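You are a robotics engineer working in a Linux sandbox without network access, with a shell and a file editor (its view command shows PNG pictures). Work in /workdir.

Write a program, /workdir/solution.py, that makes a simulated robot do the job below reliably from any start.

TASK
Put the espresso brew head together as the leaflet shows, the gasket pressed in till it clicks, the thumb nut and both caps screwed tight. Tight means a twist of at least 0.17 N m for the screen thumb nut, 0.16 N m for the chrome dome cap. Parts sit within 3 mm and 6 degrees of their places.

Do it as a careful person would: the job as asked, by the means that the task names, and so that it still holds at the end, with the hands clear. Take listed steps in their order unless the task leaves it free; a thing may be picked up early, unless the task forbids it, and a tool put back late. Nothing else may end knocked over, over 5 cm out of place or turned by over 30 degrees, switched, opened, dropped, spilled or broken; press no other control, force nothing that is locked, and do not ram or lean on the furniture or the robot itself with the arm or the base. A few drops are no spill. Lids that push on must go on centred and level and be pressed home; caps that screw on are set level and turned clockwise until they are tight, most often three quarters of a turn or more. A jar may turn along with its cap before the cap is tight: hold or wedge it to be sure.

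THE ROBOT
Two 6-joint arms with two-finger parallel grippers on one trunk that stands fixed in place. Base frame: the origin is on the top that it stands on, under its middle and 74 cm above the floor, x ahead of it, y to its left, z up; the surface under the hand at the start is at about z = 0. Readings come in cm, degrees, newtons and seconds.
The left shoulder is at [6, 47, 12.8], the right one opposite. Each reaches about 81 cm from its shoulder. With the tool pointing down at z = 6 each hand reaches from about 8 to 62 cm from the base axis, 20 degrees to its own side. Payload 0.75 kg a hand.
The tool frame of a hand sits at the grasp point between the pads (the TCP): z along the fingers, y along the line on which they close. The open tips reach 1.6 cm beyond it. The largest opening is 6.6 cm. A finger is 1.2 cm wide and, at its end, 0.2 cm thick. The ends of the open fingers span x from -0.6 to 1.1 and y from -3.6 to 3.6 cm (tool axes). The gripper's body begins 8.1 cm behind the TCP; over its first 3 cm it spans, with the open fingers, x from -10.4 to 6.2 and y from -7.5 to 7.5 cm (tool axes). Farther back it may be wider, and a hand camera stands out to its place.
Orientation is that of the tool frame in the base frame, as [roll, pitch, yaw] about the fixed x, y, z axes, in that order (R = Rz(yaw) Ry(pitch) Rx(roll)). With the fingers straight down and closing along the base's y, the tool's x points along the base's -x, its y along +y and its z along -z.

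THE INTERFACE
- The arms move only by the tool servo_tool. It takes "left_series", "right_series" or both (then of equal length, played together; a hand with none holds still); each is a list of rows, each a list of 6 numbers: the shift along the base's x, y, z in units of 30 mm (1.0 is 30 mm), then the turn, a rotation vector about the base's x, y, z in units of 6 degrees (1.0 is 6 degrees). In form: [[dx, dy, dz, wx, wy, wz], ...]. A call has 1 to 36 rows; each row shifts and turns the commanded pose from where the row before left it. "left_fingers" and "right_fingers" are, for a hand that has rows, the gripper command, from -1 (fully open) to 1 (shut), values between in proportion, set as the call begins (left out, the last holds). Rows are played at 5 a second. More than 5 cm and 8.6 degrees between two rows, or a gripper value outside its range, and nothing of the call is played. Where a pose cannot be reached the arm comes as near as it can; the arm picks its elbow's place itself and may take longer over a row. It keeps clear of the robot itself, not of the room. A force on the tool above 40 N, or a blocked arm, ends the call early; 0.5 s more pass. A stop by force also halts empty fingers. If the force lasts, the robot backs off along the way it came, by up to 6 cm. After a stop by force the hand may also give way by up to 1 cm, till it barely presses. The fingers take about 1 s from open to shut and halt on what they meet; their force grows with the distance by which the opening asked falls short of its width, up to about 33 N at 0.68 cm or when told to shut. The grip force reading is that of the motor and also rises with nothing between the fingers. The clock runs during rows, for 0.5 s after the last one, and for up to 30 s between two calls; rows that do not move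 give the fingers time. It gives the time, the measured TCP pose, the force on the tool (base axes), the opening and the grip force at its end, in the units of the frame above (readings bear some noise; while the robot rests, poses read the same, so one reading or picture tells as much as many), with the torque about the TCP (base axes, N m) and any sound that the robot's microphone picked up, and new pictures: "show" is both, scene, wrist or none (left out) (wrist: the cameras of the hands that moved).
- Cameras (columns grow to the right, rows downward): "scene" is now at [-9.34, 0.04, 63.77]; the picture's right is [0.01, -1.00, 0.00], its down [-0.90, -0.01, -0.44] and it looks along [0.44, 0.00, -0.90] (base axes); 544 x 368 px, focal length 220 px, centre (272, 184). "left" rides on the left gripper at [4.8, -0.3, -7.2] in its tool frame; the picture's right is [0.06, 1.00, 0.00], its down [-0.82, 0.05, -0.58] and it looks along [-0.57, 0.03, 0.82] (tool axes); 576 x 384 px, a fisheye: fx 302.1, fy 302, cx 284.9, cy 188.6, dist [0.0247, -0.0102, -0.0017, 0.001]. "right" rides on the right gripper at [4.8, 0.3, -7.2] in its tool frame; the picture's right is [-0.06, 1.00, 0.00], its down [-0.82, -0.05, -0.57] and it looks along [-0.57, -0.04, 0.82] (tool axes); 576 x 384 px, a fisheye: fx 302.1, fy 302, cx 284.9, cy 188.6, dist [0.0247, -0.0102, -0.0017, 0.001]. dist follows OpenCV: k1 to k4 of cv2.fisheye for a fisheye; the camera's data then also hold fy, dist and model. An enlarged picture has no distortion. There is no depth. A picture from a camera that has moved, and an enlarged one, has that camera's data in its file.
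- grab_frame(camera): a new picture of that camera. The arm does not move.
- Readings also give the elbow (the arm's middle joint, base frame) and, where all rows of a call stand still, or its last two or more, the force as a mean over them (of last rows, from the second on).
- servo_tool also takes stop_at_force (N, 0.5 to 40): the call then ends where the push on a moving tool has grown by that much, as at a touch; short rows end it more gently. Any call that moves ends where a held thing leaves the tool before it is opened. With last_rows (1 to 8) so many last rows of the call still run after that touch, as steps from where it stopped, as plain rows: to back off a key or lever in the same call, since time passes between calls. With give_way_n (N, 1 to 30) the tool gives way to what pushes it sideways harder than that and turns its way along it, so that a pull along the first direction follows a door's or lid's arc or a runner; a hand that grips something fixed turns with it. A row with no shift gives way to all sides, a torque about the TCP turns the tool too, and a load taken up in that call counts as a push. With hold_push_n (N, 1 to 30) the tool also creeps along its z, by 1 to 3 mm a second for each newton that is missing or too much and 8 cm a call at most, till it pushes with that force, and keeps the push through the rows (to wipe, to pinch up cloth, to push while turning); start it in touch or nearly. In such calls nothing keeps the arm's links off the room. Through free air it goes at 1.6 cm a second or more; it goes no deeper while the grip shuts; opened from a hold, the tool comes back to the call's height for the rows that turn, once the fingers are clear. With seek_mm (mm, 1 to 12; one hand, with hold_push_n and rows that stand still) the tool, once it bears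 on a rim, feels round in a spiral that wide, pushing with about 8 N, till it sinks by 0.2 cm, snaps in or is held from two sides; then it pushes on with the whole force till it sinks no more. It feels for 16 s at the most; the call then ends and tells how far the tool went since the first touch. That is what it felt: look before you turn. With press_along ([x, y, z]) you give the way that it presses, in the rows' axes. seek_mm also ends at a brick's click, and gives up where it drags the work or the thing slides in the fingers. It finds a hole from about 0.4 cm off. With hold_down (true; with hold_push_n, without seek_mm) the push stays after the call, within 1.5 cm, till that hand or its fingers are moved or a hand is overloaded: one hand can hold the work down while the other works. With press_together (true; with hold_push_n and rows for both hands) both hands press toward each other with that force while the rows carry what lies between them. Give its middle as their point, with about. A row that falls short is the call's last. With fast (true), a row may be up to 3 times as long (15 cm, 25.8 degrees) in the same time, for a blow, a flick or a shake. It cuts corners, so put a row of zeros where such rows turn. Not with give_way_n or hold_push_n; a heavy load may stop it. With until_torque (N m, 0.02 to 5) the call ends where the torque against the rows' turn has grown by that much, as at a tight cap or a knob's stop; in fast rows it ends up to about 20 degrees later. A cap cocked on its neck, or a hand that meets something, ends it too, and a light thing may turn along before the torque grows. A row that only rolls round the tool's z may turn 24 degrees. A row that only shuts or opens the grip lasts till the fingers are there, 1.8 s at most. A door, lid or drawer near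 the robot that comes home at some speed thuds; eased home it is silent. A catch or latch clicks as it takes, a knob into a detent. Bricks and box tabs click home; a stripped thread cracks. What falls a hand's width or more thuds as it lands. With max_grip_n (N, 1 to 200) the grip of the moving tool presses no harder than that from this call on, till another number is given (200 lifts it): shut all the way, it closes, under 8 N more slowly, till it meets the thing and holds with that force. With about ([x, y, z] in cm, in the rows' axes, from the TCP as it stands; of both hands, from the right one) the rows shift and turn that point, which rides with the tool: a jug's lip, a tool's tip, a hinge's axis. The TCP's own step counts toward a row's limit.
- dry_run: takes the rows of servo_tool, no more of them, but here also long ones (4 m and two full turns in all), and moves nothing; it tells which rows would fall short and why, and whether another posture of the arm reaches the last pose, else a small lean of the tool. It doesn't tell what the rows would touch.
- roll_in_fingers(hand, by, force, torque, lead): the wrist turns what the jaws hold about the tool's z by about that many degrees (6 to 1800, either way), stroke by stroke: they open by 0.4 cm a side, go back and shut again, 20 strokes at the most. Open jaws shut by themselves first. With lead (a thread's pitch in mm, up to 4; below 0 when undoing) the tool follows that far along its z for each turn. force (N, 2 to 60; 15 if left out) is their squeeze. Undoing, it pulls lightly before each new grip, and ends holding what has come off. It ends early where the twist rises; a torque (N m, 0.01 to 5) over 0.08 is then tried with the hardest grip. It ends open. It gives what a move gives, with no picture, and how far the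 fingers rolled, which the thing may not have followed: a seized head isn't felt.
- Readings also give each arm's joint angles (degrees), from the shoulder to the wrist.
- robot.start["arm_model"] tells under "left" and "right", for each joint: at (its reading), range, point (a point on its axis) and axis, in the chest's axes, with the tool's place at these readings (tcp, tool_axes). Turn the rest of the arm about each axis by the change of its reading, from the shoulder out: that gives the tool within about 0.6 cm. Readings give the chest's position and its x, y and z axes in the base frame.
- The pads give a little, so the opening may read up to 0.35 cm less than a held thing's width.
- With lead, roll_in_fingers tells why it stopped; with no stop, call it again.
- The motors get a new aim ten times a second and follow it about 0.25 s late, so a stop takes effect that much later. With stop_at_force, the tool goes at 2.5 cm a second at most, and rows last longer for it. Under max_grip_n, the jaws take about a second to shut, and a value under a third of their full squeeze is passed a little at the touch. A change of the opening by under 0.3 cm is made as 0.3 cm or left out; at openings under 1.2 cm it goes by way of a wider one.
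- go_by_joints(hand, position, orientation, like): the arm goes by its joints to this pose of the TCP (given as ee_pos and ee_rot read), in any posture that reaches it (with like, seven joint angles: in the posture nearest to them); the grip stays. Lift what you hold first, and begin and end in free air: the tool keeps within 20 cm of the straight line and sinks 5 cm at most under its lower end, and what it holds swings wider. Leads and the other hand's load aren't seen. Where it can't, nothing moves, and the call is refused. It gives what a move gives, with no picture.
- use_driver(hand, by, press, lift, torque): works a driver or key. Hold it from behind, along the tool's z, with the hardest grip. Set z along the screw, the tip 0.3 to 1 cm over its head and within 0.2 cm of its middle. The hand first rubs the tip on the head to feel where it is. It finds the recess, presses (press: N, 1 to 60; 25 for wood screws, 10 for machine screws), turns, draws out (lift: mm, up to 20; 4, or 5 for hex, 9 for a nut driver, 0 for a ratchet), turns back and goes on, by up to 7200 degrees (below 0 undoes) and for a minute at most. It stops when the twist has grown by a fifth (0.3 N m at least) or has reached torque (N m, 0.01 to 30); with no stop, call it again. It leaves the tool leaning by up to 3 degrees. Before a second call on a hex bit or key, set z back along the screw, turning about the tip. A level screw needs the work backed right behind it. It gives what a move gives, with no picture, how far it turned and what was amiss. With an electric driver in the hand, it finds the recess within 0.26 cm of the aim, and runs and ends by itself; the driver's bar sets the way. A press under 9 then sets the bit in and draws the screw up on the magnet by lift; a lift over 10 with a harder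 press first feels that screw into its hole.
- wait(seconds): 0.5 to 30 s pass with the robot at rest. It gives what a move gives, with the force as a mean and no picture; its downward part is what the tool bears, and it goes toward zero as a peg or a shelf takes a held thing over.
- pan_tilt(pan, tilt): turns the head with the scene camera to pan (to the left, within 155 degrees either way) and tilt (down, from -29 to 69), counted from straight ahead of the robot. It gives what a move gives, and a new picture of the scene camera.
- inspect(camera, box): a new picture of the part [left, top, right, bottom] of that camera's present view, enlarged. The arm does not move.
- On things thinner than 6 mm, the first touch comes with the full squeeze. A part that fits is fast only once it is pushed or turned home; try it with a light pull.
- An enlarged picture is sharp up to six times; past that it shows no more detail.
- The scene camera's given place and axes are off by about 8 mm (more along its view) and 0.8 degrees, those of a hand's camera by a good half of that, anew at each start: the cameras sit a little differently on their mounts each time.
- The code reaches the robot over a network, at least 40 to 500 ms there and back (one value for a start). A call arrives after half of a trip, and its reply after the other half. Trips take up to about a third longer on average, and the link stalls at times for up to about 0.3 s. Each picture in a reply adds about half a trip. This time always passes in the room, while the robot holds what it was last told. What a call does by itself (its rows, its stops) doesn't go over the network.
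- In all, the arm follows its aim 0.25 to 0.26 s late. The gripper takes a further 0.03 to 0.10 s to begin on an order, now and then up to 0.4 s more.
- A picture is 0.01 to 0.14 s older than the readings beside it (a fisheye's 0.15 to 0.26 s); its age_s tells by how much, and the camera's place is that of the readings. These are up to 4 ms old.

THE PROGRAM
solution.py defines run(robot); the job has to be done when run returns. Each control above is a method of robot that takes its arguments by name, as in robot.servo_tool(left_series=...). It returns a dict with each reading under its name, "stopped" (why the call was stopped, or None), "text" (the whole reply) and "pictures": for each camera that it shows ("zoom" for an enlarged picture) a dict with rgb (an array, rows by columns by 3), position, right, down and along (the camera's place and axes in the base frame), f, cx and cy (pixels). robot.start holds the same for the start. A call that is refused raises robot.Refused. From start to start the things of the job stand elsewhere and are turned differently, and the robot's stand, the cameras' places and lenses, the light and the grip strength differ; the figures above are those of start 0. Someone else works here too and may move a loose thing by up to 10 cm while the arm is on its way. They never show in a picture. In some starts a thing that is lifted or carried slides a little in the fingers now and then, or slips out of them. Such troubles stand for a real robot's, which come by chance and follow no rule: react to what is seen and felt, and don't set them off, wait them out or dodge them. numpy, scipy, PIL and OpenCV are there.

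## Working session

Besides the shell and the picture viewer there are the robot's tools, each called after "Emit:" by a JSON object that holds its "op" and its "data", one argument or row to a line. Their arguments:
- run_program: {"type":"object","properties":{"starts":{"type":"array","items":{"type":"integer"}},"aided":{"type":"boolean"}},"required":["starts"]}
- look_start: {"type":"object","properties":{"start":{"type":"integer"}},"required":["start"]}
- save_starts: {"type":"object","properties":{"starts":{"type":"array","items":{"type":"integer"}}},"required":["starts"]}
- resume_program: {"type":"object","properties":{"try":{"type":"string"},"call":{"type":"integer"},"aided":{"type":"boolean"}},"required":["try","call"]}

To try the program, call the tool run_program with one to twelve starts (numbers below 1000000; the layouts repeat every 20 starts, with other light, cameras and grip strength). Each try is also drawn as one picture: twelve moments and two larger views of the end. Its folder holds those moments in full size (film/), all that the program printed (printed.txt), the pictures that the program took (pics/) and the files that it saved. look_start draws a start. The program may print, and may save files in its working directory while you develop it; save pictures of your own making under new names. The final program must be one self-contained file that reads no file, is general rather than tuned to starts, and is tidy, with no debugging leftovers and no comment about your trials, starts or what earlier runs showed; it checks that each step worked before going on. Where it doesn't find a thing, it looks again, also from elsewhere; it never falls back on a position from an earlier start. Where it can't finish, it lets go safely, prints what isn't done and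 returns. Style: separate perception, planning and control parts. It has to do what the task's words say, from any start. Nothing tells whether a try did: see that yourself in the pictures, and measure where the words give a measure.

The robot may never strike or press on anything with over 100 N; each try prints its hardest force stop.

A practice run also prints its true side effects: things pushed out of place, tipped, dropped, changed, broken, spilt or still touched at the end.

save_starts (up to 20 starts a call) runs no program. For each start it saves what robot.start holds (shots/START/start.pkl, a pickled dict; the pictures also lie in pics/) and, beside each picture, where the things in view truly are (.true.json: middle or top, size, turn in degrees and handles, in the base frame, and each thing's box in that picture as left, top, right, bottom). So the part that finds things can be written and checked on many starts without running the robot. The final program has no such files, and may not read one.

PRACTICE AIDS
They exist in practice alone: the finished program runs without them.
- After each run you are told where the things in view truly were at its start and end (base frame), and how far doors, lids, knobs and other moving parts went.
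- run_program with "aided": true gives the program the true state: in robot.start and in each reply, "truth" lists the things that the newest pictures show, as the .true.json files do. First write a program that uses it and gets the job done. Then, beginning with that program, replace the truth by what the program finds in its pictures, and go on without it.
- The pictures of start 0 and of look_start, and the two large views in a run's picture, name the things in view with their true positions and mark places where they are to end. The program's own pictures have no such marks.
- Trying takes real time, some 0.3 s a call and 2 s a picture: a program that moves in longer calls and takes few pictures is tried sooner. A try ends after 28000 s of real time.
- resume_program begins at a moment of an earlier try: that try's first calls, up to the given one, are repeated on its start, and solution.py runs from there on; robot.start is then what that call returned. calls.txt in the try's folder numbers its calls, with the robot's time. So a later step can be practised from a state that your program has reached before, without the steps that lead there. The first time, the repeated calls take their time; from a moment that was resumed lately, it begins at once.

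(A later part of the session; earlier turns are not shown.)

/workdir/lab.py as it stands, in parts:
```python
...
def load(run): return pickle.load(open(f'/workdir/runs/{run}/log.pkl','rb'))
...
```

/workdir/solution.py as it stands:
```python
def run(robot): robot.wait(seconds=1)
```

```bash
cd /workdir && cat src/j_job.py
```

```text
# ======================================================================================
# The job
# ======================================================================================

HARDEST_GRIP = 200
# Torques in N m beyond the wrist's friction: the aim, what is accepted, and where a stroke ends.
AIM, TIGHT, SNUG = 0.25, 0.21, 0.12
HARDEST_PRESS = 36  # N


class Assembler:
    def __init__(self, shop):
        self.shop = shop
        self.tried = []     # the tool's poses in the grips so far

    def do(self, step):
        """Carries out one step of the leaflet and checks it."""
        shop = self.shop
        for _ in range(14):
            try:
                self.empty_hands()
                body = shop.body if self.lies_in_place(step) else self.insert(self.fetch(step), step)
                # Till it has been seen in its seat, the part counts as astray near there.
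                shop.astray[step.kind] = body @ pose(step.foot(step.let_go))
                if step.pitch:
                    self.screw(shop.at_work, step, body)
                shop.at_work.let_go()
                if step.pressed:
                    self.press(shop.at_work, step)
                self.check_seat(step)
                shop.book(step)
                return
            except Setback as setback:
                self.note(setback)
        raise Trouble("too many attempts failed")

    def note(self, setback):
        print(f"Setback: {setback}.")
        if isinstance(setback, Lost):
            self.shop.astray[setback.kind] = setback.frame

    def fetch(self, step):
        """Gets the step's part into a hand that can fit it, by way of the table if need be."""
        shop = self.shop
        if step.kind in shop.astray:
            self.retrieve(step.kind)
        for _ in range(3):
            if not shop.places(step.kind):
                shop.search(step.kind, (shop.at_work or shop.hands[0]).tool[:3, 3])
            grips = best_first(plan_step(shop.models, shop.room(place), step, place)
                               for place in shop.places(step.kind))
            grip = next(filter(self.is_promising, grips), None)
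            if grip is None:
                raise shop.miss(step.kind, shop.places(step.kind)[0])
            hand = shop.hand_of(grip.model)
            self.take(hand, grip)
            if grip.fitter is None:
                return hand
            self.hand_over(hand, grip.fitter, step)
        raise Setback("no hand could take it as needed")

    def is_promising(self, grip):
        """Whether the robot lets an arm take this grip, and it has not failed twice."""
        steps = [step_between(tool, grip.tool()) for tool in self.tried]
        return (sum(norm(step[:3]) < 1.5 and norm(step[3:]) < 10 for step in steps) < 2
                and self.shop.can_work_at(self.shop.hand_of(grip.model), grip.tool()))

    def take(self, hand, grip):
        shop, kind = self.shop, grip.kind
        self.tried.append(grip.tool())
        shop.travel(hand, leaned_into_reach(hand.model, raised(grip.tool(), 6.5 - kind.shape.height + kind.depth)))
        hand.set_gap(opening_for(kind))
        shop.look_at_table(hand)
        place = min(shop.places(kind), key=lambda each: norm(each - grip.place), default=None)
        if place is None or norm(place - grip.place) > 2.0:
            raise Setback(f"the {kind.name} is not where it was seen")
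        place = shop.see_part(hand, kind, place, 1.0)
        hand.approach(raised(grip.tool(place), kind.depth + 0.6), 0.2, 0.4)
        place = shop.see_part(hand, kind, place, 0.4)
        hand.settle(grip.tool(place), 0.1, 0.12)
        hand.set_gap(0, kind.force)
        if not hand.holds(kind):
            hand.set_gap(opening_for(kind))
            hand.rise(4)
            raise shop.miss(kind, place)
        shop.table.clear(place, kind.shape.radius)
        hand.load = Load(kind, inv(hand.tool) @ pose(place, turn(UP * grip.yaw)), hand.gap)
        shop.see_load(hand, fresh=True)

    def find_room(self, model, kind, rest, suits, others=()):
        """A free place and facing to put a part down at; suits judges the pose of its rest there."""
        shop, room = self.shop, self.shop.room()
        hand = shop.hand_of(model)
        for place in free_places(room, {model, *others}, flat(hand.tool[:3, 3]))[:40:2]:
            for _, yaw in plan_on_table(model, room, kind, place, rest):
                if suits(pose(place, turn(UP * yaw))) and shop.can_work_at(hand, holding(rest, place, yaw)):
                    return place, yaw
        return None

    def put_down(self, hand, room):
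        """Puts the load down at a place and facing that find_room gave."""
        shop, load = self.shop, hand.load
        if room is None:
            raise Trouble(f"there is no free place for the {load.kind.name}")
        place, yaw = room
        shop.travel(hand, leaned_into_reach(hand.model, holding(load.rest, place + UP * 3, yaw)))
        shop.see_load(hand)
        hand.approach(holding(load.rest, place + UP * 0.8, yaw), 0.3, 0.3)
        if hand.lower(holding(load.rest, place - UP * 0.6, yaw), 3.0) > 1.2:
            shop.table.bare &= norm(Room.CELLS - place, axis=-1) > 2
            raise Setback(f"the {load.kind.name} did not get down to the table")
        if load.kind in shop.astray:
            shop.astray[load.kind] = hand.tool @ load.pose
        else:
            shop.table.add_part(load.kind, (hand.tool @ load.pose)[:3, 3])
        hand.let_go()

    def hand_over(self, hand, fitter, step):
        """Stands the load where another grip, by the fitter's arm, can take it for the step."""
        kind, room = hand.load.kind, self.shop.room()
        leans = fitting_leans(fitter, room, step)
        takes = cache(lambda *place: any(plan_grips(fitter, room, kind, np.array(place), leans)))
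        self.put_down(hand, self.find_room(hand.model, kind, hand.load.rest,
                                           lambda rest: takes(*rest[:3, 3]), [fitter]))

    def empty_hands(self):
        for hand in self.shop.hands * 3:
            if hand.load is not None:
                try:
                    self.put_down(hand, self.find_room(hand.model, hand.load.kind, hand.load.rest, lambda _: True))
                except Setback as setback:
                    self.note(setback)

    def retrieve(self, kind):
        """Finds a part that has gone astray and stands it upright on the table."""
        shop = self.shop
        for _ in range(6):
            frame = shop.track_down(kind)
            if kind.reversible and posture_of(frame) == UPSIDE_DOWN:
                frame = turned_over(kind.shape, frame)
            shop.table.forget(middle_of(kind.shape, frame))
            place, room = frame[:3, 3], shop.room()
            if (angle_between(frame[:3, 2], UP) < 1 and abs(place[2]) < 0.1
                    and any(any(plan_grips(model, room, kind, place, dict.fromkeys(LEANS, 0))) for model in shop.models)):
                shop.table.add_part(kind, place)
                del shop.astray[kind]
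                return
            rescues = sorted(plan_rescues(shop.models, shop.room(closely=True), kind, frame), key=lambda plan: plan.cost)
            for rescue in filter(self.is_promising, rescues[:40]):
                found = self.room_after(rescue)
                if found is not None:
                    break
            else:
                raise Trouble(f"the {kind.name} lies where no hand can take it")
            hand = shop.hand_of(rescue.model)
            self.grab(hand, rescue)
            self.put_down(hand, found)
        raise Trouble(f"the {kind.name} could not be stood upright")

    def room_after(self, rescue):
        """Where to put a rescued part down so that it is upright, or the next grip gets it nearer."""
        shop, room = self.shop, self.shop.room()
        rest = resting(rescue.kind.shape, rescue.held, rescue.posture)

        def gets_on(frame):
            part = frame @ inv(rest) @ rescue.held
            return len(list(islice(plan_rescues(shop.models, room, rescue.kind, part, rescue.posture - 1), 3))) > 2

        return self.find_room(rescue.model, rescue.kind, rest, lambda frame: rescue.posture == UPRIGHT or gets_on(frame))

    def grab(self, hand, rescue):
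        """Takes a part that has gone astray."""
        shop, kind, frame = self.shop, rescue.kind, rescue.frame
        self.tried.append(rescue.tool())
        shop.travel(hand, raised(rescue.tool(back=2), 3))
        hand.set_gap(rescue.width + RESCUE_PLAY)
        frame = shop.see_stray(hand, kind, frame, 1.0)
        hand.approach(rescue.tool(frame, back=2), 0.2, 0.3)
        frame = shop.see_stray(hand, kind, frame, 0.4)
        try:
            hand.settle(rescue.tool(frame), 0.12, 0.2)
            hand.set_gap(0, kind.force)
            if not max(0.2, rescue.width - 0.6) < hand.gap < rescue.width + 0.45:
                raise Setback(f"the fingers did not find the {kind.name}")
        except Setback:
            shop.missed.append(middle_of(kind.shape, frame))
            hand.let_go()
            raise
        hand.load = Load(kind, inv(hand.tool) @ frame, hand.gap, rescue.posture)

    def hover(self, hand, step):
        """Brings the load over its place. Gives the body as seen from there, and the facing."""
        shop, blind = self.shop, []
        for _ in range(6):
            yaws = [yaw for _, yaw in plan_on_body(hand.model, shop.room(), step, hand.load.pose)
                    if all(abs(wrap(yaw - other)) > 35 for other in blind)]
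            if not yaws:
                break
            foot = carry(shop.body, step.foot(max(step.entry + 2.3, 10.6)))
            shop.travel(hand, leaned_into_reach(hand.model, holding(hand.load.pose, foot, yaws[0])))
            shop.see_load(hand)
            body = shop.see_body(hand)
            if body is None:
                blind.append(yaws[0])
                if len(blind) == 2:
                    shop.search_body(hand)
            elif norm(flat(carry(body, step.site) - foot)) < 1.5:
                return body, yaws[0]
        raise Setback("the hand found no good place over the brew head")

    def insert(self, hand, step):
        """Lowers the load into its place. Gives the body's pose."""
        deep_enough = step.let_go + 0.25 if step.pitch else max(step.let_go + 0.25, step.entry - 0.8)
        end = step.let_go - 0.4 if step.pitch else step.let_go
        for ahead, aside in ((0, 0), (0, 0), (0.13, 0), (-0.13, 0), (0, 0.13), (0, -0.13)):
            body, yaw = self.hover(hand, step)
            shift = turn(UP * yaw) @ [ahead, aside, 0]
            start, goal = (holding(hand.load.pose, carry(body, step.foot(z)) + shift, yaw, body[:3, 2])
                           for z in (step.entry + 0.6, end))
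            hand.approach(start, 0.07, 0.25)
            hand.lower(goal)
            if step.close_fit and end - hand.miss(goal)[2] > deep_enough:
                hand.seek()
            if end - hand.miss(goal)[2] < deep_enough:
                return body
            hand.rise(2)
            if step.close_fit:
                break
        raise Setback("it would not go in")

    def lies_in_place(self, step):
        """Whether the step's part, gone astray, proves to be where the fingers would have left it."""
        shop = self.shop
        top = carry(shop.body, step.foot(step.seat + step.kind.shape.height))
        if step.kind not in shop.astray or norm(flat(shop.astray[step.kind][:3, 3] - top)) > 4:
            return False
        return sum(shop.see_in_place(hand, step, step.let_go) for hand in shop.circle(top)) > 1

    def check_seat(self, step):
        shop = self.shop
        top = carry(shop.body, step.foot(step.seat + step.kind.shape.height))
        if not any(shop.see_in_place(hand, step, step.seat) for hand in chain([shop.at_work], shop.circle(top))):
            raise Setback(f"the {step.kind.name} does not sit in its place")

    def press(self, hand, step):
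        """Presses a ring home with both fingertips, till it clicks."""
        shop, link = self.shop, self.shop.link
        top = step.foot(step.seat + step.kind.shape.height)
        for twist in (0, 60, -60, 30):
            tool = plan_press(hand.model, shop.room(), carry(shop.body, top), twist)
            if link.heard_click or tool is None:
                continue
            shop.travel(hand, leaned_into_reach(hand.model, raised(tool, 4)))
            hand.set_gap(2 * abs(step.kind.axis[1]) - 0.16)
            body = shop.see_body(hand)
            if body is None:
                continue
            goal = pose(carry(body, top) - carry(tool, TIPS)) @ tool
            hand.approach(raised(goal, 0.9), 0.07, 0.25)
            if hand.lower(raised(goal, -0.5)) < 0.5 + 0.25:
                for _ in range(25):
                    if link.heard_click or hand.push > HARDEST_PRESS or hand.step_down(goal, 0.3)["stopped"]:
                        break
            hand.follow([raised(goal, 3)], pace=1.0)
        if not link.heard_click:
            raise Setback(f"the {step.kind.name} did not click")

    def screw(self, hand, step, body):
        """Screws down a part that stands on its thread, stroke by stroke, till it is tight."""
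        if hand.load is None:
            hand, body, held = self.regrip(None, step, body, step.let_go, 0)
        else:
            held, hand.load = hand.load.pose, None
            hand.set_gap(0, HARDEST_GRIP)
        needed = 360 * (step.let_go - step.seat) / step.pitch
        turned, running, snug, slips, slipped = 0.0, [0.04], False, 0, False
        while turned < 1.5 * needed + 360 and slips < 8:
            angle = free_turn(hand.model, self.shop.room(), hand.tool, held)
            if angle < 30 or slipped:
                body = pose(flat((hand.tool @ held)[:3, 3] - carry(body, step.site))) @ body
                height = max(step.let_go - step.pitch * turned / 360, step.seat)
                hand.let_go(step.kind.depth + 1.0)
                hand, body, held = self.regrip(hand, step, body, height, 12 * (slips % 3))
                turned, slipped = turned + 5, False
            elif not snug:
                options = {} if turned else {"hold_push_n": 3}
                turned_now, snug = hand.stroke(held, angle, SNUG, **options)
                turned += max(turned_now, 20)
                if not snug:
                    running.append(hand.twist)
            else:
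                friction = max(np.median(running), 0.02)
                torque = hand.tighten(held, angle, AIM + friction) - friction
                if torque > TIGHT:
                    return
                snug = slipped = torque > 0.08
                slips += slipped
        hand.let_go()
        raise Setback(f"the {step.kind.name} does not get tight")

    def regrip(self, hand, step, body, height, shift):
        """Grips a threaded part on its axis, with the handier arm, ready for a long stroke.

        hand is the one that is open just above the part, if there is one.
        """
        shop, kind = self.shop, step.kind
        for attempt in range(4):
            foot = carry(body, step.foot(height))
            plans = {each: plan_stroke(each.model, shop.room(), kind, foot) for each in shop.hands}
            best = min(plans, key=lambda each: plans[each][0] + 1.5 * (each is not hand))
            _, held, yaw = plans[best]
            if held is None:
                raise Trouble("there is no room to turn it")
            yaw -= shift + 25 * attempt
            if best is hand and not attempt:
                above = holding(held, foot + UP * (kind.depth + 1.0), yaw)
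                hand.follow(sweep(hand.side, hand.tool, leaned_into_reach(hand.model, above)), rest=2)
            else:
                hand = best
                shop.travel(hand, leaned_into_reach(hand.model, holding(held, foot + UP * 4.5, yaw)))
                hand.set_gap(opening_for(kind))
                body = shop.see_body(hand)
                if body is None:
                    shop.search_body(hand)
                    body = shop.body
                    continue
                hand.approach(holding(held, carry(body, step.foot(height + kind.depth + 1.0)), yaw), 0.3, 0.4)
            part = shop.see_on_body(hand, kind, body, step.foot(height))
            if part is not None:
                hand.approach(holding(held, part[:3, 3], yaw, body[:3, 2]), 0.1, 0.2)
                hand.set_gap(0, HARDEST_GRIP)
                if hand.holds(kind):
                    return hand, body, held
                hand.set_gap(opening_for(kind))
                hand.rise(3)
        raise Setback(f"the {kind.name} could not be gripped on its thread")

    def finish(self):
        """Sets down what is held and takes the hands away."""
        shop = self.shop
        for action in (self.empty_hands, self.open_hand, shop.park, shop.park):
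            try:
                action()
            except (Trouble, Setback, shop.link.robot.Refused) as trouble:
                print(f"While clearing up: {trouble}.")

    def open_hand(self):
        hand = self.shop.at_work
        if hand is not None and hand.load is None:
            hand.let_go()


def run(robot):
    shop = Workshop(robot)
    assembler = Assembler(shop)
    done = 0
    try:
        shop.survey()
        for step in STEPS:
            assembler.do(step)
            done += 1
    except (Trouble, Setback, robot.Refused) as trouble:
        print(f"Stopped at '{STEPS[done].text}': {trouble}.")
        print("Not done:", "; ".join(step.text for step in STEPS[done:]))
    else:
        print("The brew head is put together.")
    assembler.finish()
```

```bash
cd /workdir && ls runs | tail -20; ls runs/040_start70 | head -30; cat devrun.py; cat tr.py; cat pr.py; cat ed.py
```

```text
037_start53
037_start54
037_start56
037_start58
037_start59
038_start56
039_start60
039_start61
039_start62
039_start63
039_start64
039_start65
040_start66
040_start67
040_start68
040_start69
040_start70
040_start71
041_start67
042_start67
calls.txt
ck_0.pkl
ck_1.pkl
ck_2.pkl
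film
film.png
log.pkl
own
pics
printed.txt
solution.py
"""dev helpers used from solution.py during practice"""
import pickle,time,sys,traceback,numpy as np,functools,io,os
import sol
from sol import *
np.set_printoptions(precision=2,suppress=True,linewidth=220)
cv2.setNumThreads(1)
USUAL=('time_s','left_ee','right_ee','left_contact','right_contact','left_mean','right_mean','left_torque','right_torque','left_finger_gap','right_finger_gap','left_gripper','right_gripper','left_joint angles','right_joint angles','left_elbow','right_elbow','chest','left joints allow','right joints allow','head pan','truth','stops so far')
class Logged:
    def __init__(s,robot,base=0): s._r=robot; s.start=robot.start; s.Refused=robot.Refused; s.log=[]; s.state=robot.start; s.tag=''; s.base=base; s.truth={}
    def __getattr__(s,name):
        f=getattr(s._r,name)
        def call(**k):
            r=f(**k)
            if 'left_ee_pos' in r: s.state=r
            fr=sys._getframe(2); st=[]
            while fr and len(st)<8:
                if fr.f_code.co_filename.endswith('sol.py'): st.append(fr.f_code.co_name)
                fr=fr.f_back
            if name=='inspect':
                os.makedirs('own',exist_ok=True); cv2.imwrite('own/%03d.png'%(s.n+1),r['pictures']['zoom']['rgb'][...,::-1],[cv2.IMWRITE_PNG_COMPRESSION,1])
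            slim=dict(r,pictures={c:{a:b for a,b in p.items() if a!='rgb'} for c,p in (r.get('pictures') or {}).items()})
            s.log.append(dict(n=s.n+1,name=name,tag=s.tag+' '+'<'.join(st),args=k,reply=slim,state={a:b for a,b in s.state.items() if a not in('pictures','truth','text')}))
            if name=='dry_run':
                if 'in reach' not in r['text'] and 0: print('   dry',s.n,'<'.join(st[:5]),r['text'][:130].split('short:')[-1])
            elif name!='inspect':
                odd=[x for x in r['text'].split('\n') if not x.startswith(USUAL) and 'torque grew' not in x]
                if odd: print('   !! call',s.n,'<'.join(st[:4]),odd)
            return r
        return call
    @property
    def n(s): return s.base+len(s.log)
    def save(s): pickle.dump(s.log,open('log.pkl','wb'))
    def true(s,kind,near):
        key={'brass diffuser':'diffuser','shower screen':'shower','group gasket':'gasket','thumb nut':'nut','valve pin':'pin','valve spring':'spring','jet filter':'filter','dome cap':'cap','body':'body'}[getattr(kind,'name',kind)]
        for l in s.log[::-1][:3]:
            c=[t for t in l['reply'].get('truth',[]) if key in t['name']]
            if c:
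                t=min(c,key=lambda t:norm(np.array(t['centre'][:2])-near[:2])); return f"T{t['centre'][:2]} z{t['foot_top_z']} tilt{t['tilt']}"+(f" yaw{t['yaw']}" if key=='body' or t['tilt']>5 else '')
        return ''
class P(pickle.Pickler):
    def persistent_id(s,o):
        if isinstance(o,Kind): return ('k',o.name)
        if isinstance(o,Shape):
            for k in KINDS:
                if k.shape is o: return ('s',k.name)
        if isinstance(o,Logged): return ('r','')
class U(pickle.Unpickler):
    robot=None
    def persistent_load(s,p):
        if p[0]=='r': return s.robot
        k=[k for k in KINDS if k.name==p[1]][0]; return k if p[0]=='k' else k.shape
def checkpoint(shop,name):
    r=shop.link.robot; rd=shop.link.readings; shop.link.readings={a:b for a,b in rd.items() if a!='pictures'}
    P(open(f'ck_{name}.pkl','wb')).dump((shop,r.n)); shop.link.readings=rd
    print('== CK',name,'call',r.n,'t',rd['time_s'],'cpu %.0f'%time.process_time())
def restore(robot,path):
    u=U(open(path,'rb')); u.robot=robot; shop,n=u.load()
    shop.link.__dict__.setdefault('heard_click',bool(getattr(shop.link,'sounds',0) and len(shop.fitted)>2)); shop.__dict__.setdefault('astray',{}); shop.__dict__.setdefault('missed',[])
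    if robot is not None:
        robot.base=n
        if 'left_ee_pos' in robot.start: shop.link.readings=robot.start
    return shop
last={}
def wrap_(owner,name,after,before=None):
    f=getattr(owner,name)
    @functools.wraps(f)
    def g(*a,**k):
        if before: before(*a,**k)
        try: out=f(*a,**k)
        except Setback as e:
            print('   setback in',name,':',e)
            raise
        if after: after(out,*a,**k)
        return out
    setattr(owner,name,g)
def instrument(r):
    def m(): return '%.2f'%last['fit'].matches[0] if last.get('fit') else '-'
    for n in('fit_part','fit_load'): wrap_(sol,n,lambda out,*a,**k:last.update(fit=out))
    fits=[]
    wrap_(sol,'fit_body',lambda out,*a,**k:fits.append(out))
    wrap_(sol,'refind_body',lambda out,*a,**k:last.update(body=max(fits[-3:],key=lambda f:sum(f.matches))))
    W,A,H=Workshop,Assembler,Hand
    wrap_(W,'see_part',lambda o,w,h,kind,place,reach:print('  %d part'%r.n,m(),o,r.true(kind,place)))
    def ld(o,w,h,fresh=False):
        if h.load is None: print('  %d load LOST gap'%r.n,h.gap); return
        p=h.load.pose; print('  %d load'%r.n,m(),'gap',h.gap,'top',carry(p,UP*h.load.kind.shape.height),'axis',np.degrees(p[:2,2]).round(1),'foot',(h.tool@p)[:3,3],r.true(h.load.kind,h.tool[:3,3]))
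    wrap_(W,'see_load',ld)
    def bd(o,w,h):
        f=last['body']; b=o[0] if isinstance(o,tuple) else o
        print('  %d body'%r.n,*(('NONE',np.round(f.matches,2),[int(c) for c in f.counts]) if b is None else (np.round(f.matches,2),[int(c) for c in f.counts],b[:3,3],'yaw %.1f'%heading(b[:3,0]),'tilt %.1f'%angle_between(b[:3,2],UP))),r.true('body',w.body[:3,3]))
    wrap_(W,'see_body',bd)
    wrap_(W,'see_on_body',lambda o,w,h,kind,body,foot,*a:print('  %d onbody'%r.n,m(),None if o is None else carry(inv(body),o[:3,3])-foot,'at %.2f'%foot[2],'' if o is None else 'tilt %.1f'%angle_between(o[:3,2],body[:3,2]),r.true(kind,carry(body,foot))))
    wrap_(W,'search',None,lambda w,kind,near:print('  %d SEARCH'%r.n,kind.name,near))
    wrap_(A,'take',None,lambda a,h,g:print(' %d take'%r.n,h.side,g.kind.name,g.place,'RELAY' if g.fitter else '','twist %.0f lean %d cost %.1f'%(wrap(g.yaw-heading(g.place-SHOULDERS[h.side])),g.lean,g.cost)))
    wrap_(A,'put_down',lambda o,a,h,*x:print(' %d PUT DOWN'%r.n,h.side,h.tool[:3,3]))
    wrap_(H,'lower',lambda o,h,goal,*a,**k:print('  %d lowered left %.2f'%(r.n,o),'miss',h.miss(goal)[:2],'push %.1f'%h.push))
    wrap_(H,'stroke',lambda o,h,held,angle,t,**k:print('  %d stroke %d/%d'%(r.n,o[0],angle),h.side,o[1],'twist %.2f'%h.twist,'F',h.read('contact_force'),'gap',h.gap))
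    def tg(o,h,held,angle,t):
        tw=[]
        for l in r.log[::-1]:
            if 'play<tighten' not in l['tag']: break
            tw.append(l['reply'][h.side+'_torque'][2])
        print('  %d tighten %.2f'%(r.n,o),'target %.2f'%t,tw[::-1],'gap',h.gap)
    wrap_(H,'tighten',tg)
    wrap_(H,'seek',lambda o,h:print('  %d SEEK'%r.n,(h.tool@h.load.pose)[:3,3]))
    def pr(o,a,h,step):
        print('  %d pressed'%r.n,[(l['reply'].get(h.side+'_mean force'),l['reply']['heard']) for l in r.log if l['reply'].get('heard') and 'press' in l['tag']])
    wrap_(A,'press',pr)
    def fr(kind,f): return 'None' if f is None else '%s tilt %.0f yaw %.0f'%(middle_of(kind.shape,f),angle_between(f[:3,2],UP),heading(f[:3,2]))
    wrap_(W,'suspects',lambda o,w,kind,near,whole_table:print('  %d suspects'%r.n,whole_table,o[:,:2].round(0).tolist()))
    wrap_(W,'examine',lambda o,w,kind,point:print('  %d examine'%r.n,point.mean(0),'%.2f'%o[0],fr(kind,o[1]),r.true(kind,point.mean(0)),'cpu %.0f'%time.process_time()))
    wrap_(W,'track_down',lambda o,w,kind:print('  %d TRACKED'%r.n,kind.name,fr(kind,o)))
    wrap_(W,'see_stray',lambda o,w,h,kind,f,reach:print('  %d stray'%r.n,m(),fr(kind,o),r.true(kind,f[:3,3])))
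    wrap_(A,'grab',lambda o,a,h,g:print(' %d grabbed'%r.n,o,'gap',h.gap),lambda a,h,g:print(' %d grab'%r.n,h.side,g.kind.name,'cost %.1f width %.1f -> posture %d'%(g.cost,g.width,g.posture),'stance',stance_of(h.side,g.tool()),'cpu %.0f'%time.process_time()))
    def start(a,step): r.tag=str(STEPS.index(step)); checkpoint(a.shop,r.tag); print('STEP',r.tag,step.text)
    wrap_(A,'do',None,start)
def inject(r,chance,steps=range(9),mode=None):
    """test of the recovery: opens the fingers somewhere on the way"""
    rng=np.random.default_rng(int(abs(r.start['left_ee_pos'][0]*1000+r.start['right_ee_pos'][1]*7000))); seen=set(); old=Assembler.hover
    def hover(a,hand,step):
        k=STEPS.index(step); shop=a.shop
        if k in seen: return old(a,hand,step)
        seen.add(k)
        if k not in steps or rng.uniform()>chance: return old(a,hand,step)
        how=mode or rng.choice(['way']*6+['hover'])
        if how=='way':
            yaws=plan_on_body(hand.model,shop.room(),step,hand.load.pose)
            if not yaws: return old(a,hand,step)
            goal=leaned_into_reach(hand.model,holding(hand.load.pose,carry(shop.body,step.foot(max(step.entry+2.3,10.6))),yaws[0][1]))
            way=shop.way_to(hand,goal); n=max(1,int(len(way)*rng.uniform(0.0,1.0)))
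            hand.follow(way[:n],rest=0); rest=way[n:n+2]
        else: old(a,hand,step); rest=[]
        load,hand.load=hand.load,None; at=hand.tool@load.pose
        hand.follow(rest,rest=4,**{hand.side+'_fingers':-1.0}); hand.set_gap(0,15)
        r.wait(seconds=2)
        print(' %d INJECT'%r.n,how,step.kind.name,at[:3,3])
        raise Lost(load.kind,at)
    Assembler.hover=hover
def main(robot,resume=None,step=0,stop=99,prepare=None,drops=None):
    r=Logged(robot); instrument(r)
    if drops: inject(r,*drops)
    try:
        if resume is None and stop==99: return sol.run(r)
        if resume is None: shop=Workshop(r); shop.survey()
        else: shop=restore(r,f'/workdir/runs/{resume}/ck_{step}.pkl')
        a=Assembler(shop)
        if prepare: prepare(r,shop,a)
        for s in STEPS[step:stop]: a.do(s)
        shop.park(); print('dev done')
    except Exception:
        print('CRASH',traceback.format_exc())
    finally:
        r.save(); print(' '*2600+'\n'+'calls',r.n,'pics',sum(l['name']=='inspect' for l in r.log),'cpu %.0f'%time.process_time())
from lab import *
run,a,b=sys.argv[1],int(sys.argv[2]),int(sys.argv[3])
for l in load(R(run)):
    if a<=l['n']<=b:
        k=l['args']; r=l['reply']
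        if l['name']!='servo_tool':
            print(l['n'],l['name'],l['tag'][:40],*[f"{t['name'][-6:]}{t['centre']}t{t['tilt']}" for t in r.get('truth',[]) if len(sys.argv)>4 and any(w in t['name'] for w in sys.argv[4:])]); continue
        h='left' if 'left_series' in k else 'right'; rows=np.array(k[h+'_series']).sum(0)*[3,3,3,6,6,6]
        print(l['n'],l['tag'].split('<',1)[-1][:18].ljust(18),h[0],np.round(rows,1),r[h+'_ee_pos'],np.round(r[h+'_ee_rot']).astype(int),'F',np.round(r.get(h+'_mean force',r[h+'_contact_force']),1),'T',r[h+'_torque'][2],'g',r[h+'_finger_gap'],r[h+'_gripper_force'],(r['stopped'] or '')[:30],r.get('heard',''))
import sys,re
run,a,b=sys.argv[1].replace('_','_start'),int(sys.argv[2]),int(sys.argv[3]); n=0
for l in open(f'runs/{run}/printed.txt'):
    m=re.match(r'\s+(?:!! call )?(\d+) ',l); n=int(m[1]) if m else n
    l=re.sub(r"'stops so far[^']*',? ?",'',l).replace('; the commanded pose is now the measured one','')
    if a<=n<=b and not l.rstrip().endswith('[]') and 'setback in' not in l and l.strip() and not (len(sys.argv)>4 and re.search(sys.argv[4],l)): print(re.sub(r'\s+',' ',l)[:200])
def sub(f,a,b):
    f=[x for x in __import__('glob').glob('/workdir/src/*.py') if x.split('/')[-1].startswith(f+'_')][0] if len(f)==1 else f
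    s=open(f).read(); assert s.count(a)==1,(f,a,s.count(a)); open(f,'w').write(s.replace(a,b))
def between(f,a,b,new):
    f=[x for x in __import__('glob').glob('/workdir/src/*.py') if x.split('/')[-1].startswith(f+'_')][0] if len(f)==1 else f
    s=open(f).read(); assert s.count(a)==1,(f,a,s.count(a)); i=s.index(a); j=s.index(b,i) if b else len(s); open(f,'w').write(s[:i]+new+s[j:])
```

```bash
cd /workdir && cat > /tmp/q.py <<'E'
import pickle,glob,re,collections
c=collections.Counter(); ex={}
for p in sorted(glob.glob('runs/037_*/log.pkl')+glob.glob('runs/039_*/log.pkl')+glob.glob('runs/040_*/log.pkl')):
    for l in pickle.load(open(p,'rb')):
        if l['name']=='dry_run':
            t=l['reply']['text']
            k=(p[5:8],'meet' if 'would meet' in t else 'short' if 'fall short' in t else 'ok')
            c[k]+=1
            if k[1]=='short': print(p[5:16],l['n'],l['tag'][:60],len(list(l['args'].values())[0]),t[:260].replace('\n',' '))
print(c)
E
python3 /tmp/q.py | cut -c1-330 | tail -30; python3 pr.py 040_70 300 440 | head -60
```

```text
040_start67 1643 8 would_clear<way_to<can_work_at<is_promising<retrieve<fetch 31 left hand would fall short: row 21, 22, 23, 24, 25, 26, 27, 28, 29, 30, 31 (row 21: joint 6 at its end (1 is at the shoulder); short by 0.8 cm and 8.0 degrees; another posture of the arm reaches the last pose)
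040_start67 1645 8 would_clear<way_to<travel<grab<retrieve<fetch<do<run 28 left hand would fall short: row 22, 23, 24, 25, 26, 27, 28 (row 22: joint 6 at its end (1 is at the shoulder); short by 0.9 cm and 8.0 degrees; another posture of the arm reaches the last pose)
040_start67 1647 8 would_clear<way_to<tour<suspects<hiding_places<track_down< 23 left hand would fall short: row 1, 2, 3 (row 1: joint 6 at its end (1 is at the shoulder); short by 0.1 cm and 12.0 degrees; another posture of the arm reaches the last pose)
040_start67 1648 8 would_clear<way_to<travel<tour<suspects<hiding_places<trac 23 left hand would fall short: row 1, 2, 3 (row 1: joint 6 at its end (1 is at the shoulder); short by 0.1 cm and 12.0 degrees; another posture of the arm reaches the last pose)
040_start67 1650 8 would_clear<way_to<tour<suspects<hiding_places<track_down< 23 left hand would fall short: row 1, 2, 3 (row 1: joint 6 at its end (1 is at the shoulder); short by 0.1 cm and 12.0 degrees; another posture of the arm reaches the last pose)
040_start67 1651 8 would_clear<way_to<travel<tour<suspects<hiding_places<trac 23 left hand would fall short: row 1, 2, 3 (row 1: joint 6 at its end (1 is at the shoulder); short by 0.1 cm and 12.0 degrees; another posture of the arm reaches the last pose)
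040_start67 1653 8 would_clear<way_to<tour<suspects<hiding_places<track_down< 23 left hand would fall short: row 1, 2, 3 (row 1: joint 6 at its end (1 is at the shoulder); short by 0.0 cm and 12.0 degrees; another posture of the arm reaches the last pose)
040_start67 1654 8 would_clear<way_to<travel<tour<suspects<hiding_places<trac 23 left hand would fall short: row 1, 2, 3 (row 1: joint 6 at its end (1 is at the shoulder); short by 0.0 cm and 12.0 degrees; another posture of the arm reaches the last pose)
040_start67 1656 8 would_clear<way_to<tour<suspects<hiding_places<track_down< 23 left hand would fall short: row 1, 2, 3 (row 1: joint 6 at its end (1 is at the shoulder); short by 0.1 cm and 9.0 degrees; another posture of the arm reaches the last pose)
040_start67 1657 8 would_clear<way_to<travel<tour<suspects<hiding_places<trac 23 left hand would fall short: row 1, 2, 3 (row 1: joint 6 at its end (1 is at the shoulder); short by 0.1 cm and 9.0 degrees; another posture of the arm reaches the last pose)
040_start67 1659 8 would_clear<way_to<tour<suspects<hiding_places<track_down< 23 left hand would fall short: row 1, 2, 3 (row 1: joint 6 at its end (1 is at the shoulder); short by 0.1 cm and 9.0 degrees; another posture of the arm reaches the last pose)
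040_start67 1660 8 would_clear<way_to<travel<tour<suspects<hiding_places<trac 23 left hand would fall short: row 1, 2, 3 (row 1: joint 6 at its end (1 is at the shoulder); short by 0.1 cm and 9.0 degrees; another posture of the arm reaches the last pose)
040_start67 1662 8 would_clear<way_to<tour<suspects<hiding_places<track_down< 23 left hand would fall short: row 1, 2, 3 (row 1: joint 6 at its end (1 is at the shoulder); short by 0.1 cm and 9.0 degrees; another posture of the arm reaches the last pose)
040_start67 1663 8 would_clear<way_to<travel<tour<suspects<hiding_places<trac 23 left hand would fall short: row 1, 2, 3 (row 1: joint 6 at its end (1 is at the shoulder); short by 0.1 cm and 9.0 degrees; another posture of the arm reaches the last pose)
040_start67 1665 8 would_clear<way_to<tour<suspects<hiding_places<track_down< 23 left hand would fall short: row 1, 2, 3, 4 (row 1: joint 6 at its end (1 is at the shoulder); short by 0.1 cm and 9.0 degrees; another posture of the arm reaches the last pose)
040_start67 1666 8 would_clear<way_to<travel<tour<suspects<hiding_places<trac 23 left hand would fall short: row 1, 2, 3, 4 (row 1: joint 6 at its end (1 is at the shoulder); short by 0.1 cm and 9.0 degrees; another posture of the arm reaches the last pose)
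040_start67 1668 8 would_clear<way_to<tour<suspects<hiding_places<track_down< 22 left hand would fall short: row 1, 2, 3, 4 (row 1: joint 6 at its end (1 is at the shoulder); short by 0.0 cm and 9.0 degrees; another posture of the arm reaches the last pose)
040_start67 1669 8 would_clear<way_to<travel<tour<suspects<hiding_places<trac 22 left hand would fall short: row 1, 2, 3, 4 (row 1: joint 6 at its end (1 is at the shoulder); short by 0.0 cm and 9.0 degrees; another posture of the arm reaches the last pose)
040_start67 1671 8 would_clear<way_to<tour<suspects<hiding_places<track_down< 22 left hand would fall short: row 1, 2, 3, 4 (row 1: joint 6 at its end (1 is at the shoulder); short by 0.1 cm and 7.0 degrees; another posture of the arm reaches the last pose)
040_start67 1672 8 would_clear<way_to<travel<tour<suspects<hiding_places<trac 22 left hand would fall short: row 1, 2, 3, 4 (row 1: joint 6 at its end (1 is at the shoulder); short by 0.1 cm and 7.0 degrees; another posture of the arm reaches the last pose)
040_start67 1674 8 would_clear<way_to<tour<suspects<hiding_places<track_down< 22 left hand would fall short: row 1, 2, 3, 4 (row 1: joint 6 at its end (1 is at the shoulder); short by 0.0 cm and 7.0 degrees; another posture of the arm reaches the last pose)
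040_start67 1675 8 would_clear<way_to<travel<tour<suspects<hiding_places<trac 22 left hand would fall short: row 1, 2, 3, 4 (row 1: joint 6 at its end (1 is at the shoulder); short by 0.0 cm and 7.0 degrees; another posture of the arm reaches the last pose)
040_start67 1677 8 would_clear<way_to<tour<suspects<hiding_places<track_down< 22 left hand would fall short: row 1, 2, 3, 4, 5 (row 1: joint 6 at its end (1 is at the shoulder); short by 0.5 cm and 17.0 degrees; another posture of the arm reaches the last pose)
040_start67 1678 8 would_clear<way_to<travel<tour<suspects<hiding_places<trac 22 left hand would fall short: row 1, 2, 3, 4, 5 (row 1: joint 6 at its end (1 is at the shoulder); short by 0.5 cm and 17.0 degrees; another posture of the arm reaches the last pose)
040_start67 1680 8 would_clear<way_to<tour<suspects<hiding_places<track_down< 22 left hand would fall short: row 1, 2, 3, 4, 5 (row 1: joint 6 at its end (1 is at the shoulder); short by 0.5 cm and 17.0 degrees; another posture of the arm reaches the last pose)
040_start67 1681 8 would_clear<way_to<travel<tour<suspects<hiding_places<trac 22 left hand would fall short: row 1, 2, 3, 4, 5 (row 1: joint 6 at its end (1 is at the shoulder); short by 0.5 cm and 17.0 degrees; another posture of the arm reaches the last pose)
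040_start67 1687 8 would_clear<way_to<travel<park<finish<run 22 left hand would fall short: row 1, 2, 3, 4, 5 (row 1: joint 6 at its end (1 is at the shoulder); short by 0.7 cm and 18.0 degrees; another posture of the arm reaches the last pose)
040_start67 1689 8 would_clear<way_to<travel<park<finish<run 22 left hand would fall short: row 1, 2, 3, 4, 5 (row 1: joint 6 at its end (1 is at the shoulder); short by 0.7 cm and 18.0 degrees; another posture of the arm reaches the last pose)
040_start71 2864 8 would_clear<way_to<travel<park<finish<run 12 right hand would fall short: row 1, 2, 3, 4, 5, 6, 7, 8, 9, 10, 11 (row 1: joint 3, 5 at its end (1 is at the shoulder); short by 0.1 cm and 6.0 degrees; another posture of the arm reaches the last pose)
Counter({('040', 'ok'): 2060, ('039', 'ok'): 1102, ('037', 'ok'): 735, ('039', 'meet'): 56, ('040', 'meet'): 36, ('040', 'short'): 29})
 308 examine [36.1 41.24 1.1 ] 2.18 [35.92 41.17 0.52] tilt 0 yaw 18 cpu 66 
 308 TRACKED group gasket [35.92 41.17 0.75] tilt 0 yaw 45 
 309 take left group gasket [35.92 41.17 0. ] twist 0 lean 0 cost 0.0 
 314 part 0.85 [35.94 41.14 -0.22] 
 317 part 0.81 [35.88 41.12 -0.17] 
 321 load 0.78 gap 0.49 top [ 0.31 -2.49 0.86] axis [-0. 0.] foot [35.75 41.18 -0.15] T[36.0, 40.9] z[0.0, 1.5] tilt180 yaw-146.0 
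 324 load 0.85 gap 0.49 top [ 0.3 -2.49 0.89] axis [0.3 0.2] foot [24.19 8.56 10.94] T[24.0, 8.2] z[11.0, 12.6] tilt179 yaw160.0 
 325 body NONE [0.86 0.34] [117, 508] T[22.6, 2.8] z[0.0, 8.1] tilt0 yaw-103.0 
 328 load 0.78 gap 0.49 top [ 0.3 -2.49 0.89] axis [0.4 0.2] foot [24.12 8.72 11.07] T[24.0, 8.4] z[11.2, 12.7] tilt180 yaw115.0 
 329 body [0.88 0.63] [81, 271] [22.79 3.22 -0.01] yaw -103.1 tilt 0.2 T[22.6, 2.8] z[0.0, 8.1] tilt0 yaw-103.0 
 340 lowered left 0.03 miss [-0.06 -0.03] push 1.6 
 347 body [0.98 0.71] [121, 610] [22.79 3.24 -0.01] yaw -103.1 tilt 0.3 T[22.6, 2.8] z[0.0, 8.1] tilt0 yaw-103.0 
 354 lowered left 0.41 miss [0.05 0.02] push 4.5 
 !! call 361 play<nudge<step_down<press ['stopped in row 3 (left hand): the force on the tool passed its limit at 43 N (the readings are from after the stop)'] 
 366 body [1. 0.75] [95, 804] [22.78 3.26 -0. ] yaw -103.1 tilt 0.4 T[22.6, 2.8] z[0.0, 8.1] tilt0 yaw-103.0 
 373 lowered left 0.41 miss [-0.04 0.04] push 8.1 
 385 body [0.85 0.67] [129, 1054] [22.76 3.24 0.01] yaw -103.0 tilt 0.3 T[22.6, 2.8] z[0.0, 8.1] tilt0 yaw-103.0 
 393 lowered left 0.39 miss [-0.03 0.04] push 9.9 
 !! call 400 play<nudge<step_down<press ['stopped in row 4 (left hand): the force on the tool passed its limit at 41 N (the readings are from after the stop)'] 
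 405 body [0.87 0.67] [112, 775] [22.8 3.23 -0.02] yaw -103.1 tilt 0.4 T[22.6, 2.8] z[0.0, 8.1] tilt0 yaw-103.0 
 417 lowered left 0.43 miss [0.01 0.03] push 2.4 
 !! call 425 play<nudge<step_down<press ['stopped in row 4 (left hand): the force on the tool passed its limit at 42 N (the readings are from after the stop)'] 
Setback: the group gasket did not click. 
 431 body [0.93 0.68] [127, 914] [22.8 3.25 0.02] yaw -103.1 tilt 0.2 T[22.6, 2.8] z[0.0, 8.1] tilt0 yaw-103.0 
 432 onbody 0.46 [-0.09 -0.11 -0.33] at 5.83 tilt 0.4 T[23.9, 8.2] z[5.2, 6.7] tilt180 yaw114.0 
 437 body [0.96 0.76] [116, 1061] [22.78 3.24 -0.01] yaw -103.1 tilt 0.4 T[22.6, 2.8] z[0.0, 8.1] tilt0 yaw-103.0 
 438 onbody 0.41 [ 0.2 -0.11 -0.35] at 5.83 tilt 0.6 T[23.9, 8.2] z[5.2, 6.7] tilt180 yaw114.0 
```

```bash
cd /workdir && cat > /tmp/q.py <<'E'
import pickle,glob,re,collections
for p in sorted(glob.glob('runs/03[5-9]_*/log.pkl')+glob.glob('runs/040_*/log.pkl')):
    L=pickle.load(open(p,'rb')); tilt=None; heard=[]
    for l in L:
        if l['tag'].startswith('2 '):
            for t in l['reply'].get('truth',[]):
                if 'gasket' in t['name']: tilt=(t['tilt'],t['foot_top_z'])
                if 'shower' in t['name']: sc=(t['tilt'],t['foot_top_z'])
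            if l['reply'].get('heard'): heard.append((l['n'],l['reply']['heard']))
    if tilt and (tilt[0]>90 or sc[0]>5): print(p[5:16],tilt,sc,heard)
E
python3 /tmp/q.py; python3 tr.py 040_70 340 365 gasket; tail -c 2500 runs/040_start70/printed.txt | tr -s ' ' | tail -20
```

```text
040_start70 (180, [5.2, 6.7]) (0, [5.8, 7.0]) [(277, 'thud')]
340 nudge<step_down<lo l [-0.   0.  -0.3  0.   0.   0. ] [26.15, 7.15, 9.17] [-179    0   71] F [ 0.4 -1.   1.6] T 0.01 g 0.49 14.1  
341 set_gap<let_go<do< l [0. 0. 0. 0. 0. 0.] [26.13, 7.16, 9.13] [-179    0   71] F [-0.   0.   1.1] T 0.01 g 2.38 0.0  
342 follow<rise<let_go l [-0.   0.   4.1 -0.   0.  -0.1] [25.97, 7.45, 11.7] [-178   -1   71] F [ 0.3 -0.2 -2.3] T 0.0 g 2.38 0.0  
343 follow<rise<let_go l [-0.   0.   1.6 -0.   0.  -0.1] [26.0, 7.43, 13.22] [-178   -1   71] F [ 0.2 -0.5 -2.3] T -0.01 g 2.38 0.1  
344 dry_run 2 would_clear<way_to<travel<press<do<run gasket[23.9, 8.2, 6.2]t174
345 follow<travel<pres l [-2.1  0.9 -1.8 -0.2  0.9 44.6] [24.08, 8.16, 12.8] [-179    0  116] F [ 1.  -1.8  0.9] T -0.02 g 2.38 0.0  
346 set_gap<press<do<r l [0. 0. 0. 0. 0. 0.] [24.07, 8.17, 12.77] [-179    0  116] F [0.2 0.3 0.8] T 0.01 g 4.9 0.1  
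347 inspect 2 look<see_body<press<do<run gasket[23.9, 8.2, 6.2]t174
348 nudge<approach<pre l [-0.1 -0.1 -2.8  0.4  0.2  0.3] [23.96, 8.05, 10.3] [-179    0  116] F [0.1 0.2 2.7] T 0.03 g 4.9 0.0  
349 nudge<settle<appro l [ 0.   0.  -0.8  0.   0.1 -0.1] [23.97, 8.0, 9.61] [-179    0  116] F [-0.4  0.3  1.5] T -0.01 g 4.9 0.0  
350 nudge<step_down<lo l [ 0.   0.  -0.1  0.   0.   0. ] [23.98, 8.0, 9.44] [-179    0  116] F [ 0.  -0.3  1.4] T 0.04 g 4.9 0.0  
351 nudge<step_down<lo l [ 0.   0.  -0.3  0.   0.   0. ] [23.94, 8.04, 9.12] [-179    0  116] F [ 0.3 -0.9  1.6] T 0.0 g 4.9 0.1  
352 nudge<step_down<lo l [ 0.   0.  -0.3  0.   0.   0. ] [23.93, 8.06, 8.72] [-179    0  116] F [ 0.5 -0.8  2.3] T 0.01 g 4.9 0.1  
353 nudge<step_down<lo l [ 0.1 -0.  -0.3  0.   0.   0. ] [23.97, 8.03, 8.47] [-179    0  116] F [-0.  -0.4  5.7] T -0.01 g 4.9 0.1  
354 nudge<lower<press< l [0.  0.  0.2 0.  0.  0. ] [23.97, 8.03, 8.47] [-179    0  116] F [-0.9  0.2  4.5] T -0.02 g 4.9 0.6  
355 nudge<step_down<pr l [ 0.   0.  -0.3  0.   0.   0. ] [23.97, 8.03, 8.47] [-179    0  116] F [-1.   1.2  7.3] T -0.03 g 4.9 0.1  
356 nudge<step_down<pr l [ 0.   0.  -0.3  0.   0.   0. ] [23.97, 8.02, 8.46] [-179    0  116] F [-1.8  3.3 13.3] T -0.02 g 4.9 0.1  
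357 nudge<step_down<pr l [ 0.   0.  -0.3  0.   0.   0. ] [23.97, 8.02, 8.46] [-179    0  116] F [-3.2  5.6 18.4] T 0.03 g 4.9 0.1  
358 nudge<step_down<pr l [ 0.   0.  -0.3  0.   0.   0. ] [23.97, 8.02, 8.46] [-179    0  116] F [-4.3  7.8 22.1] T 0.01 g 4.9 0.3  
359 nudge<step_down<pr l [ 0.   0.  -0.3  0.   0.   0. ] [23.96, 8.02, 8.46] [-179    0  116] F [-5.1  9.3 27.9] T 0.03 g 4.9 0.3  
360 nudge<step_down<pr l [ 0.   0.  -0.3  0.   0.   0. ] [23.97, 8.02, 8.45] [-179    0  116] F [-6.6 11.4 33.2] T 0.02 g 4.9 0.2  
361 nudge<step_down<pr l [ 0.   0.  -0.3  0.   0.   0. ] [23.96, 8.04, 8.48] [-179    1  116] F [-7.  13.4 37. ] T 0.0 g 4.9 0.1 stopped in row 3 (left hand):  
362 follow<press<do<ru l [0.  0.  3.1 0.8 0.4 0.1] [23.89, 8.18, 10.52] [-179   -2  116] F [-0.6 -0.6 -2.4] T 0.03 g 4.9 0.1  
363 dry_run 2 would_clear<way_to<travel<press<do<run gasket[23.9, 8.2, 6.0]t180
364 follow<travel<pres l [ 0.1  0.2  1.   1.3  0.2 60. ] [24.16, 8.17, 13.11] [180   0 176] F [ 0.2 -0.6  1.7] T 0.0 g 4.9 0.0  
365 set_gap<press<do<r l [0. 0. 0. 0. 0. 0.] [24.15, 8.18, 13.07] [-180    0  176] F [ 0.2 -0.7  1.9] T -0.05 g 4.9 0.2  
 
calls 682 pics 115 cpu 118
```

```bash
cd /workdir && ls start0/pics shots | head -30; ls tmp | head -80
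```

```text
shots:
0
1
10
11
12
13
14
15
16
17
18
19
2
3
4
5
6
7
8
9

start0/pics:
000_left.json
000_left.png
000_right.json
000_right.png
000_scene.json
000_scene.png
R.pkl
a.png
a1.png
b.png
bk
c.png
dry.pkl
fing.pkl
fits.pkl
inject_solution.py
src_v1
```

```bash
cd /workdir && python3 pr.py 040_70 255 322 | cut -c1-170; ls runs/040_start70/own | awk -F. '$1>255 && $1<330' | tr '\n' ' '
```

```text
 255 body [0.97 0.64] [129, 636] [22.77 3.19 0.02] yaw -103.2 tilt 0.3 T[22.6, 2.8] z[0.0, 8.1] tilt0 yaw-103.0 
 256 onbody 0.84 [-0.03 0.04 -0.12] at 5.85 tilt 0.2 T[23.9, 8.2] z[5.8, 7.0] tilt0 
 260 body [0.93 0.66] [135, 690] [22.82 3.18 -0. ] yaw -103.1 tilt 0.4 T[22.6, 2.8] z[0.0, 8.1] tilt0 yaw-103.0 
 261 onbody 0.83 [-0.06 0.04 -0.12] at 5.80 tilt 0.0 T[23.9, 8.2] z[5.8, 7.0] tilt0 
== CK 2 call 261 t 472.5 cpu 51 
STEP 2 gasket round the screen 
 262 take left group gasket [41.62 39.98 0. ] twist 0 lean 0 cost 0.0 
 268 part 0.83 [41.4 40.1 -0.2] T[41.6, 39.8] z[0.0, 1.5] tilt0 
 271 part 0.79 [41.37 40.07 -0.17] T[41.6, 39.8] z[0.0, 1.5] tilt0 
 275 load 0.79 gap 0.49 top [ 0.32 -2.49 0.89] axis [ 0.1 -0.2] foot [41.21 40.15 -0.18] T[41.5, 39.9] z[0.0, 1.5] tilt0 
 !! call 277 play<follow<insert<do ['heard: thud', 'stopped in row 5 (left hand): the held thing left the tool'] 
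Setback: the group gasket has gone astray. 
 292 suspects False [[36.0, 41.0], [73.0, 47.0], [26.0, 15.0]] 
 308 examine [36.1 41.24 1.1 ] 2.18 [35.92 41.17 0.52] tilt 0 yaw 18 cpu 66 
 308 TRACKED group gasket [35.92 41.17 0.75] tilt 0 yaw 45 
 309 take left group gasket [35.92 41.17 0. ] twist 0 lean 0 cost 0.0 
 314 part 0.85 [35.94 41.14 -0.22] 
 317 part 0.81 [35.88 41.12 -0.17] 
 321 load 0.78 gap 0.49 top [ 0.31 -2.49 0.86] axis [-0. 0.] foot [35.75 41.18 -0.15] T[36.0, 40.9] z[0.0, 1.5] tilt180 yaw-146.0 
256.png 260.png 261.png 267.png 268.png 271.png 275.png 282.png 287.png 292.png 297.png 302.png 308.png 313.png 314.png 317.png 321.png 324.png 325.png 328.png 329.png 
```

```bash
cd /workdir && python3 - <<'E'
import cv2,numpy as np
ims=[cv2.resize(cv2.imread(f'runs/040_start70/own/{n}.png'),(500,500)) for n in (268,271,275,308,317,321)]
cv2.imwrite('tmp/a.png',np.vstack([np.hstack(ims[:3]),np.hstack(ims[3:])]))
E
```

```text
(no output)
```

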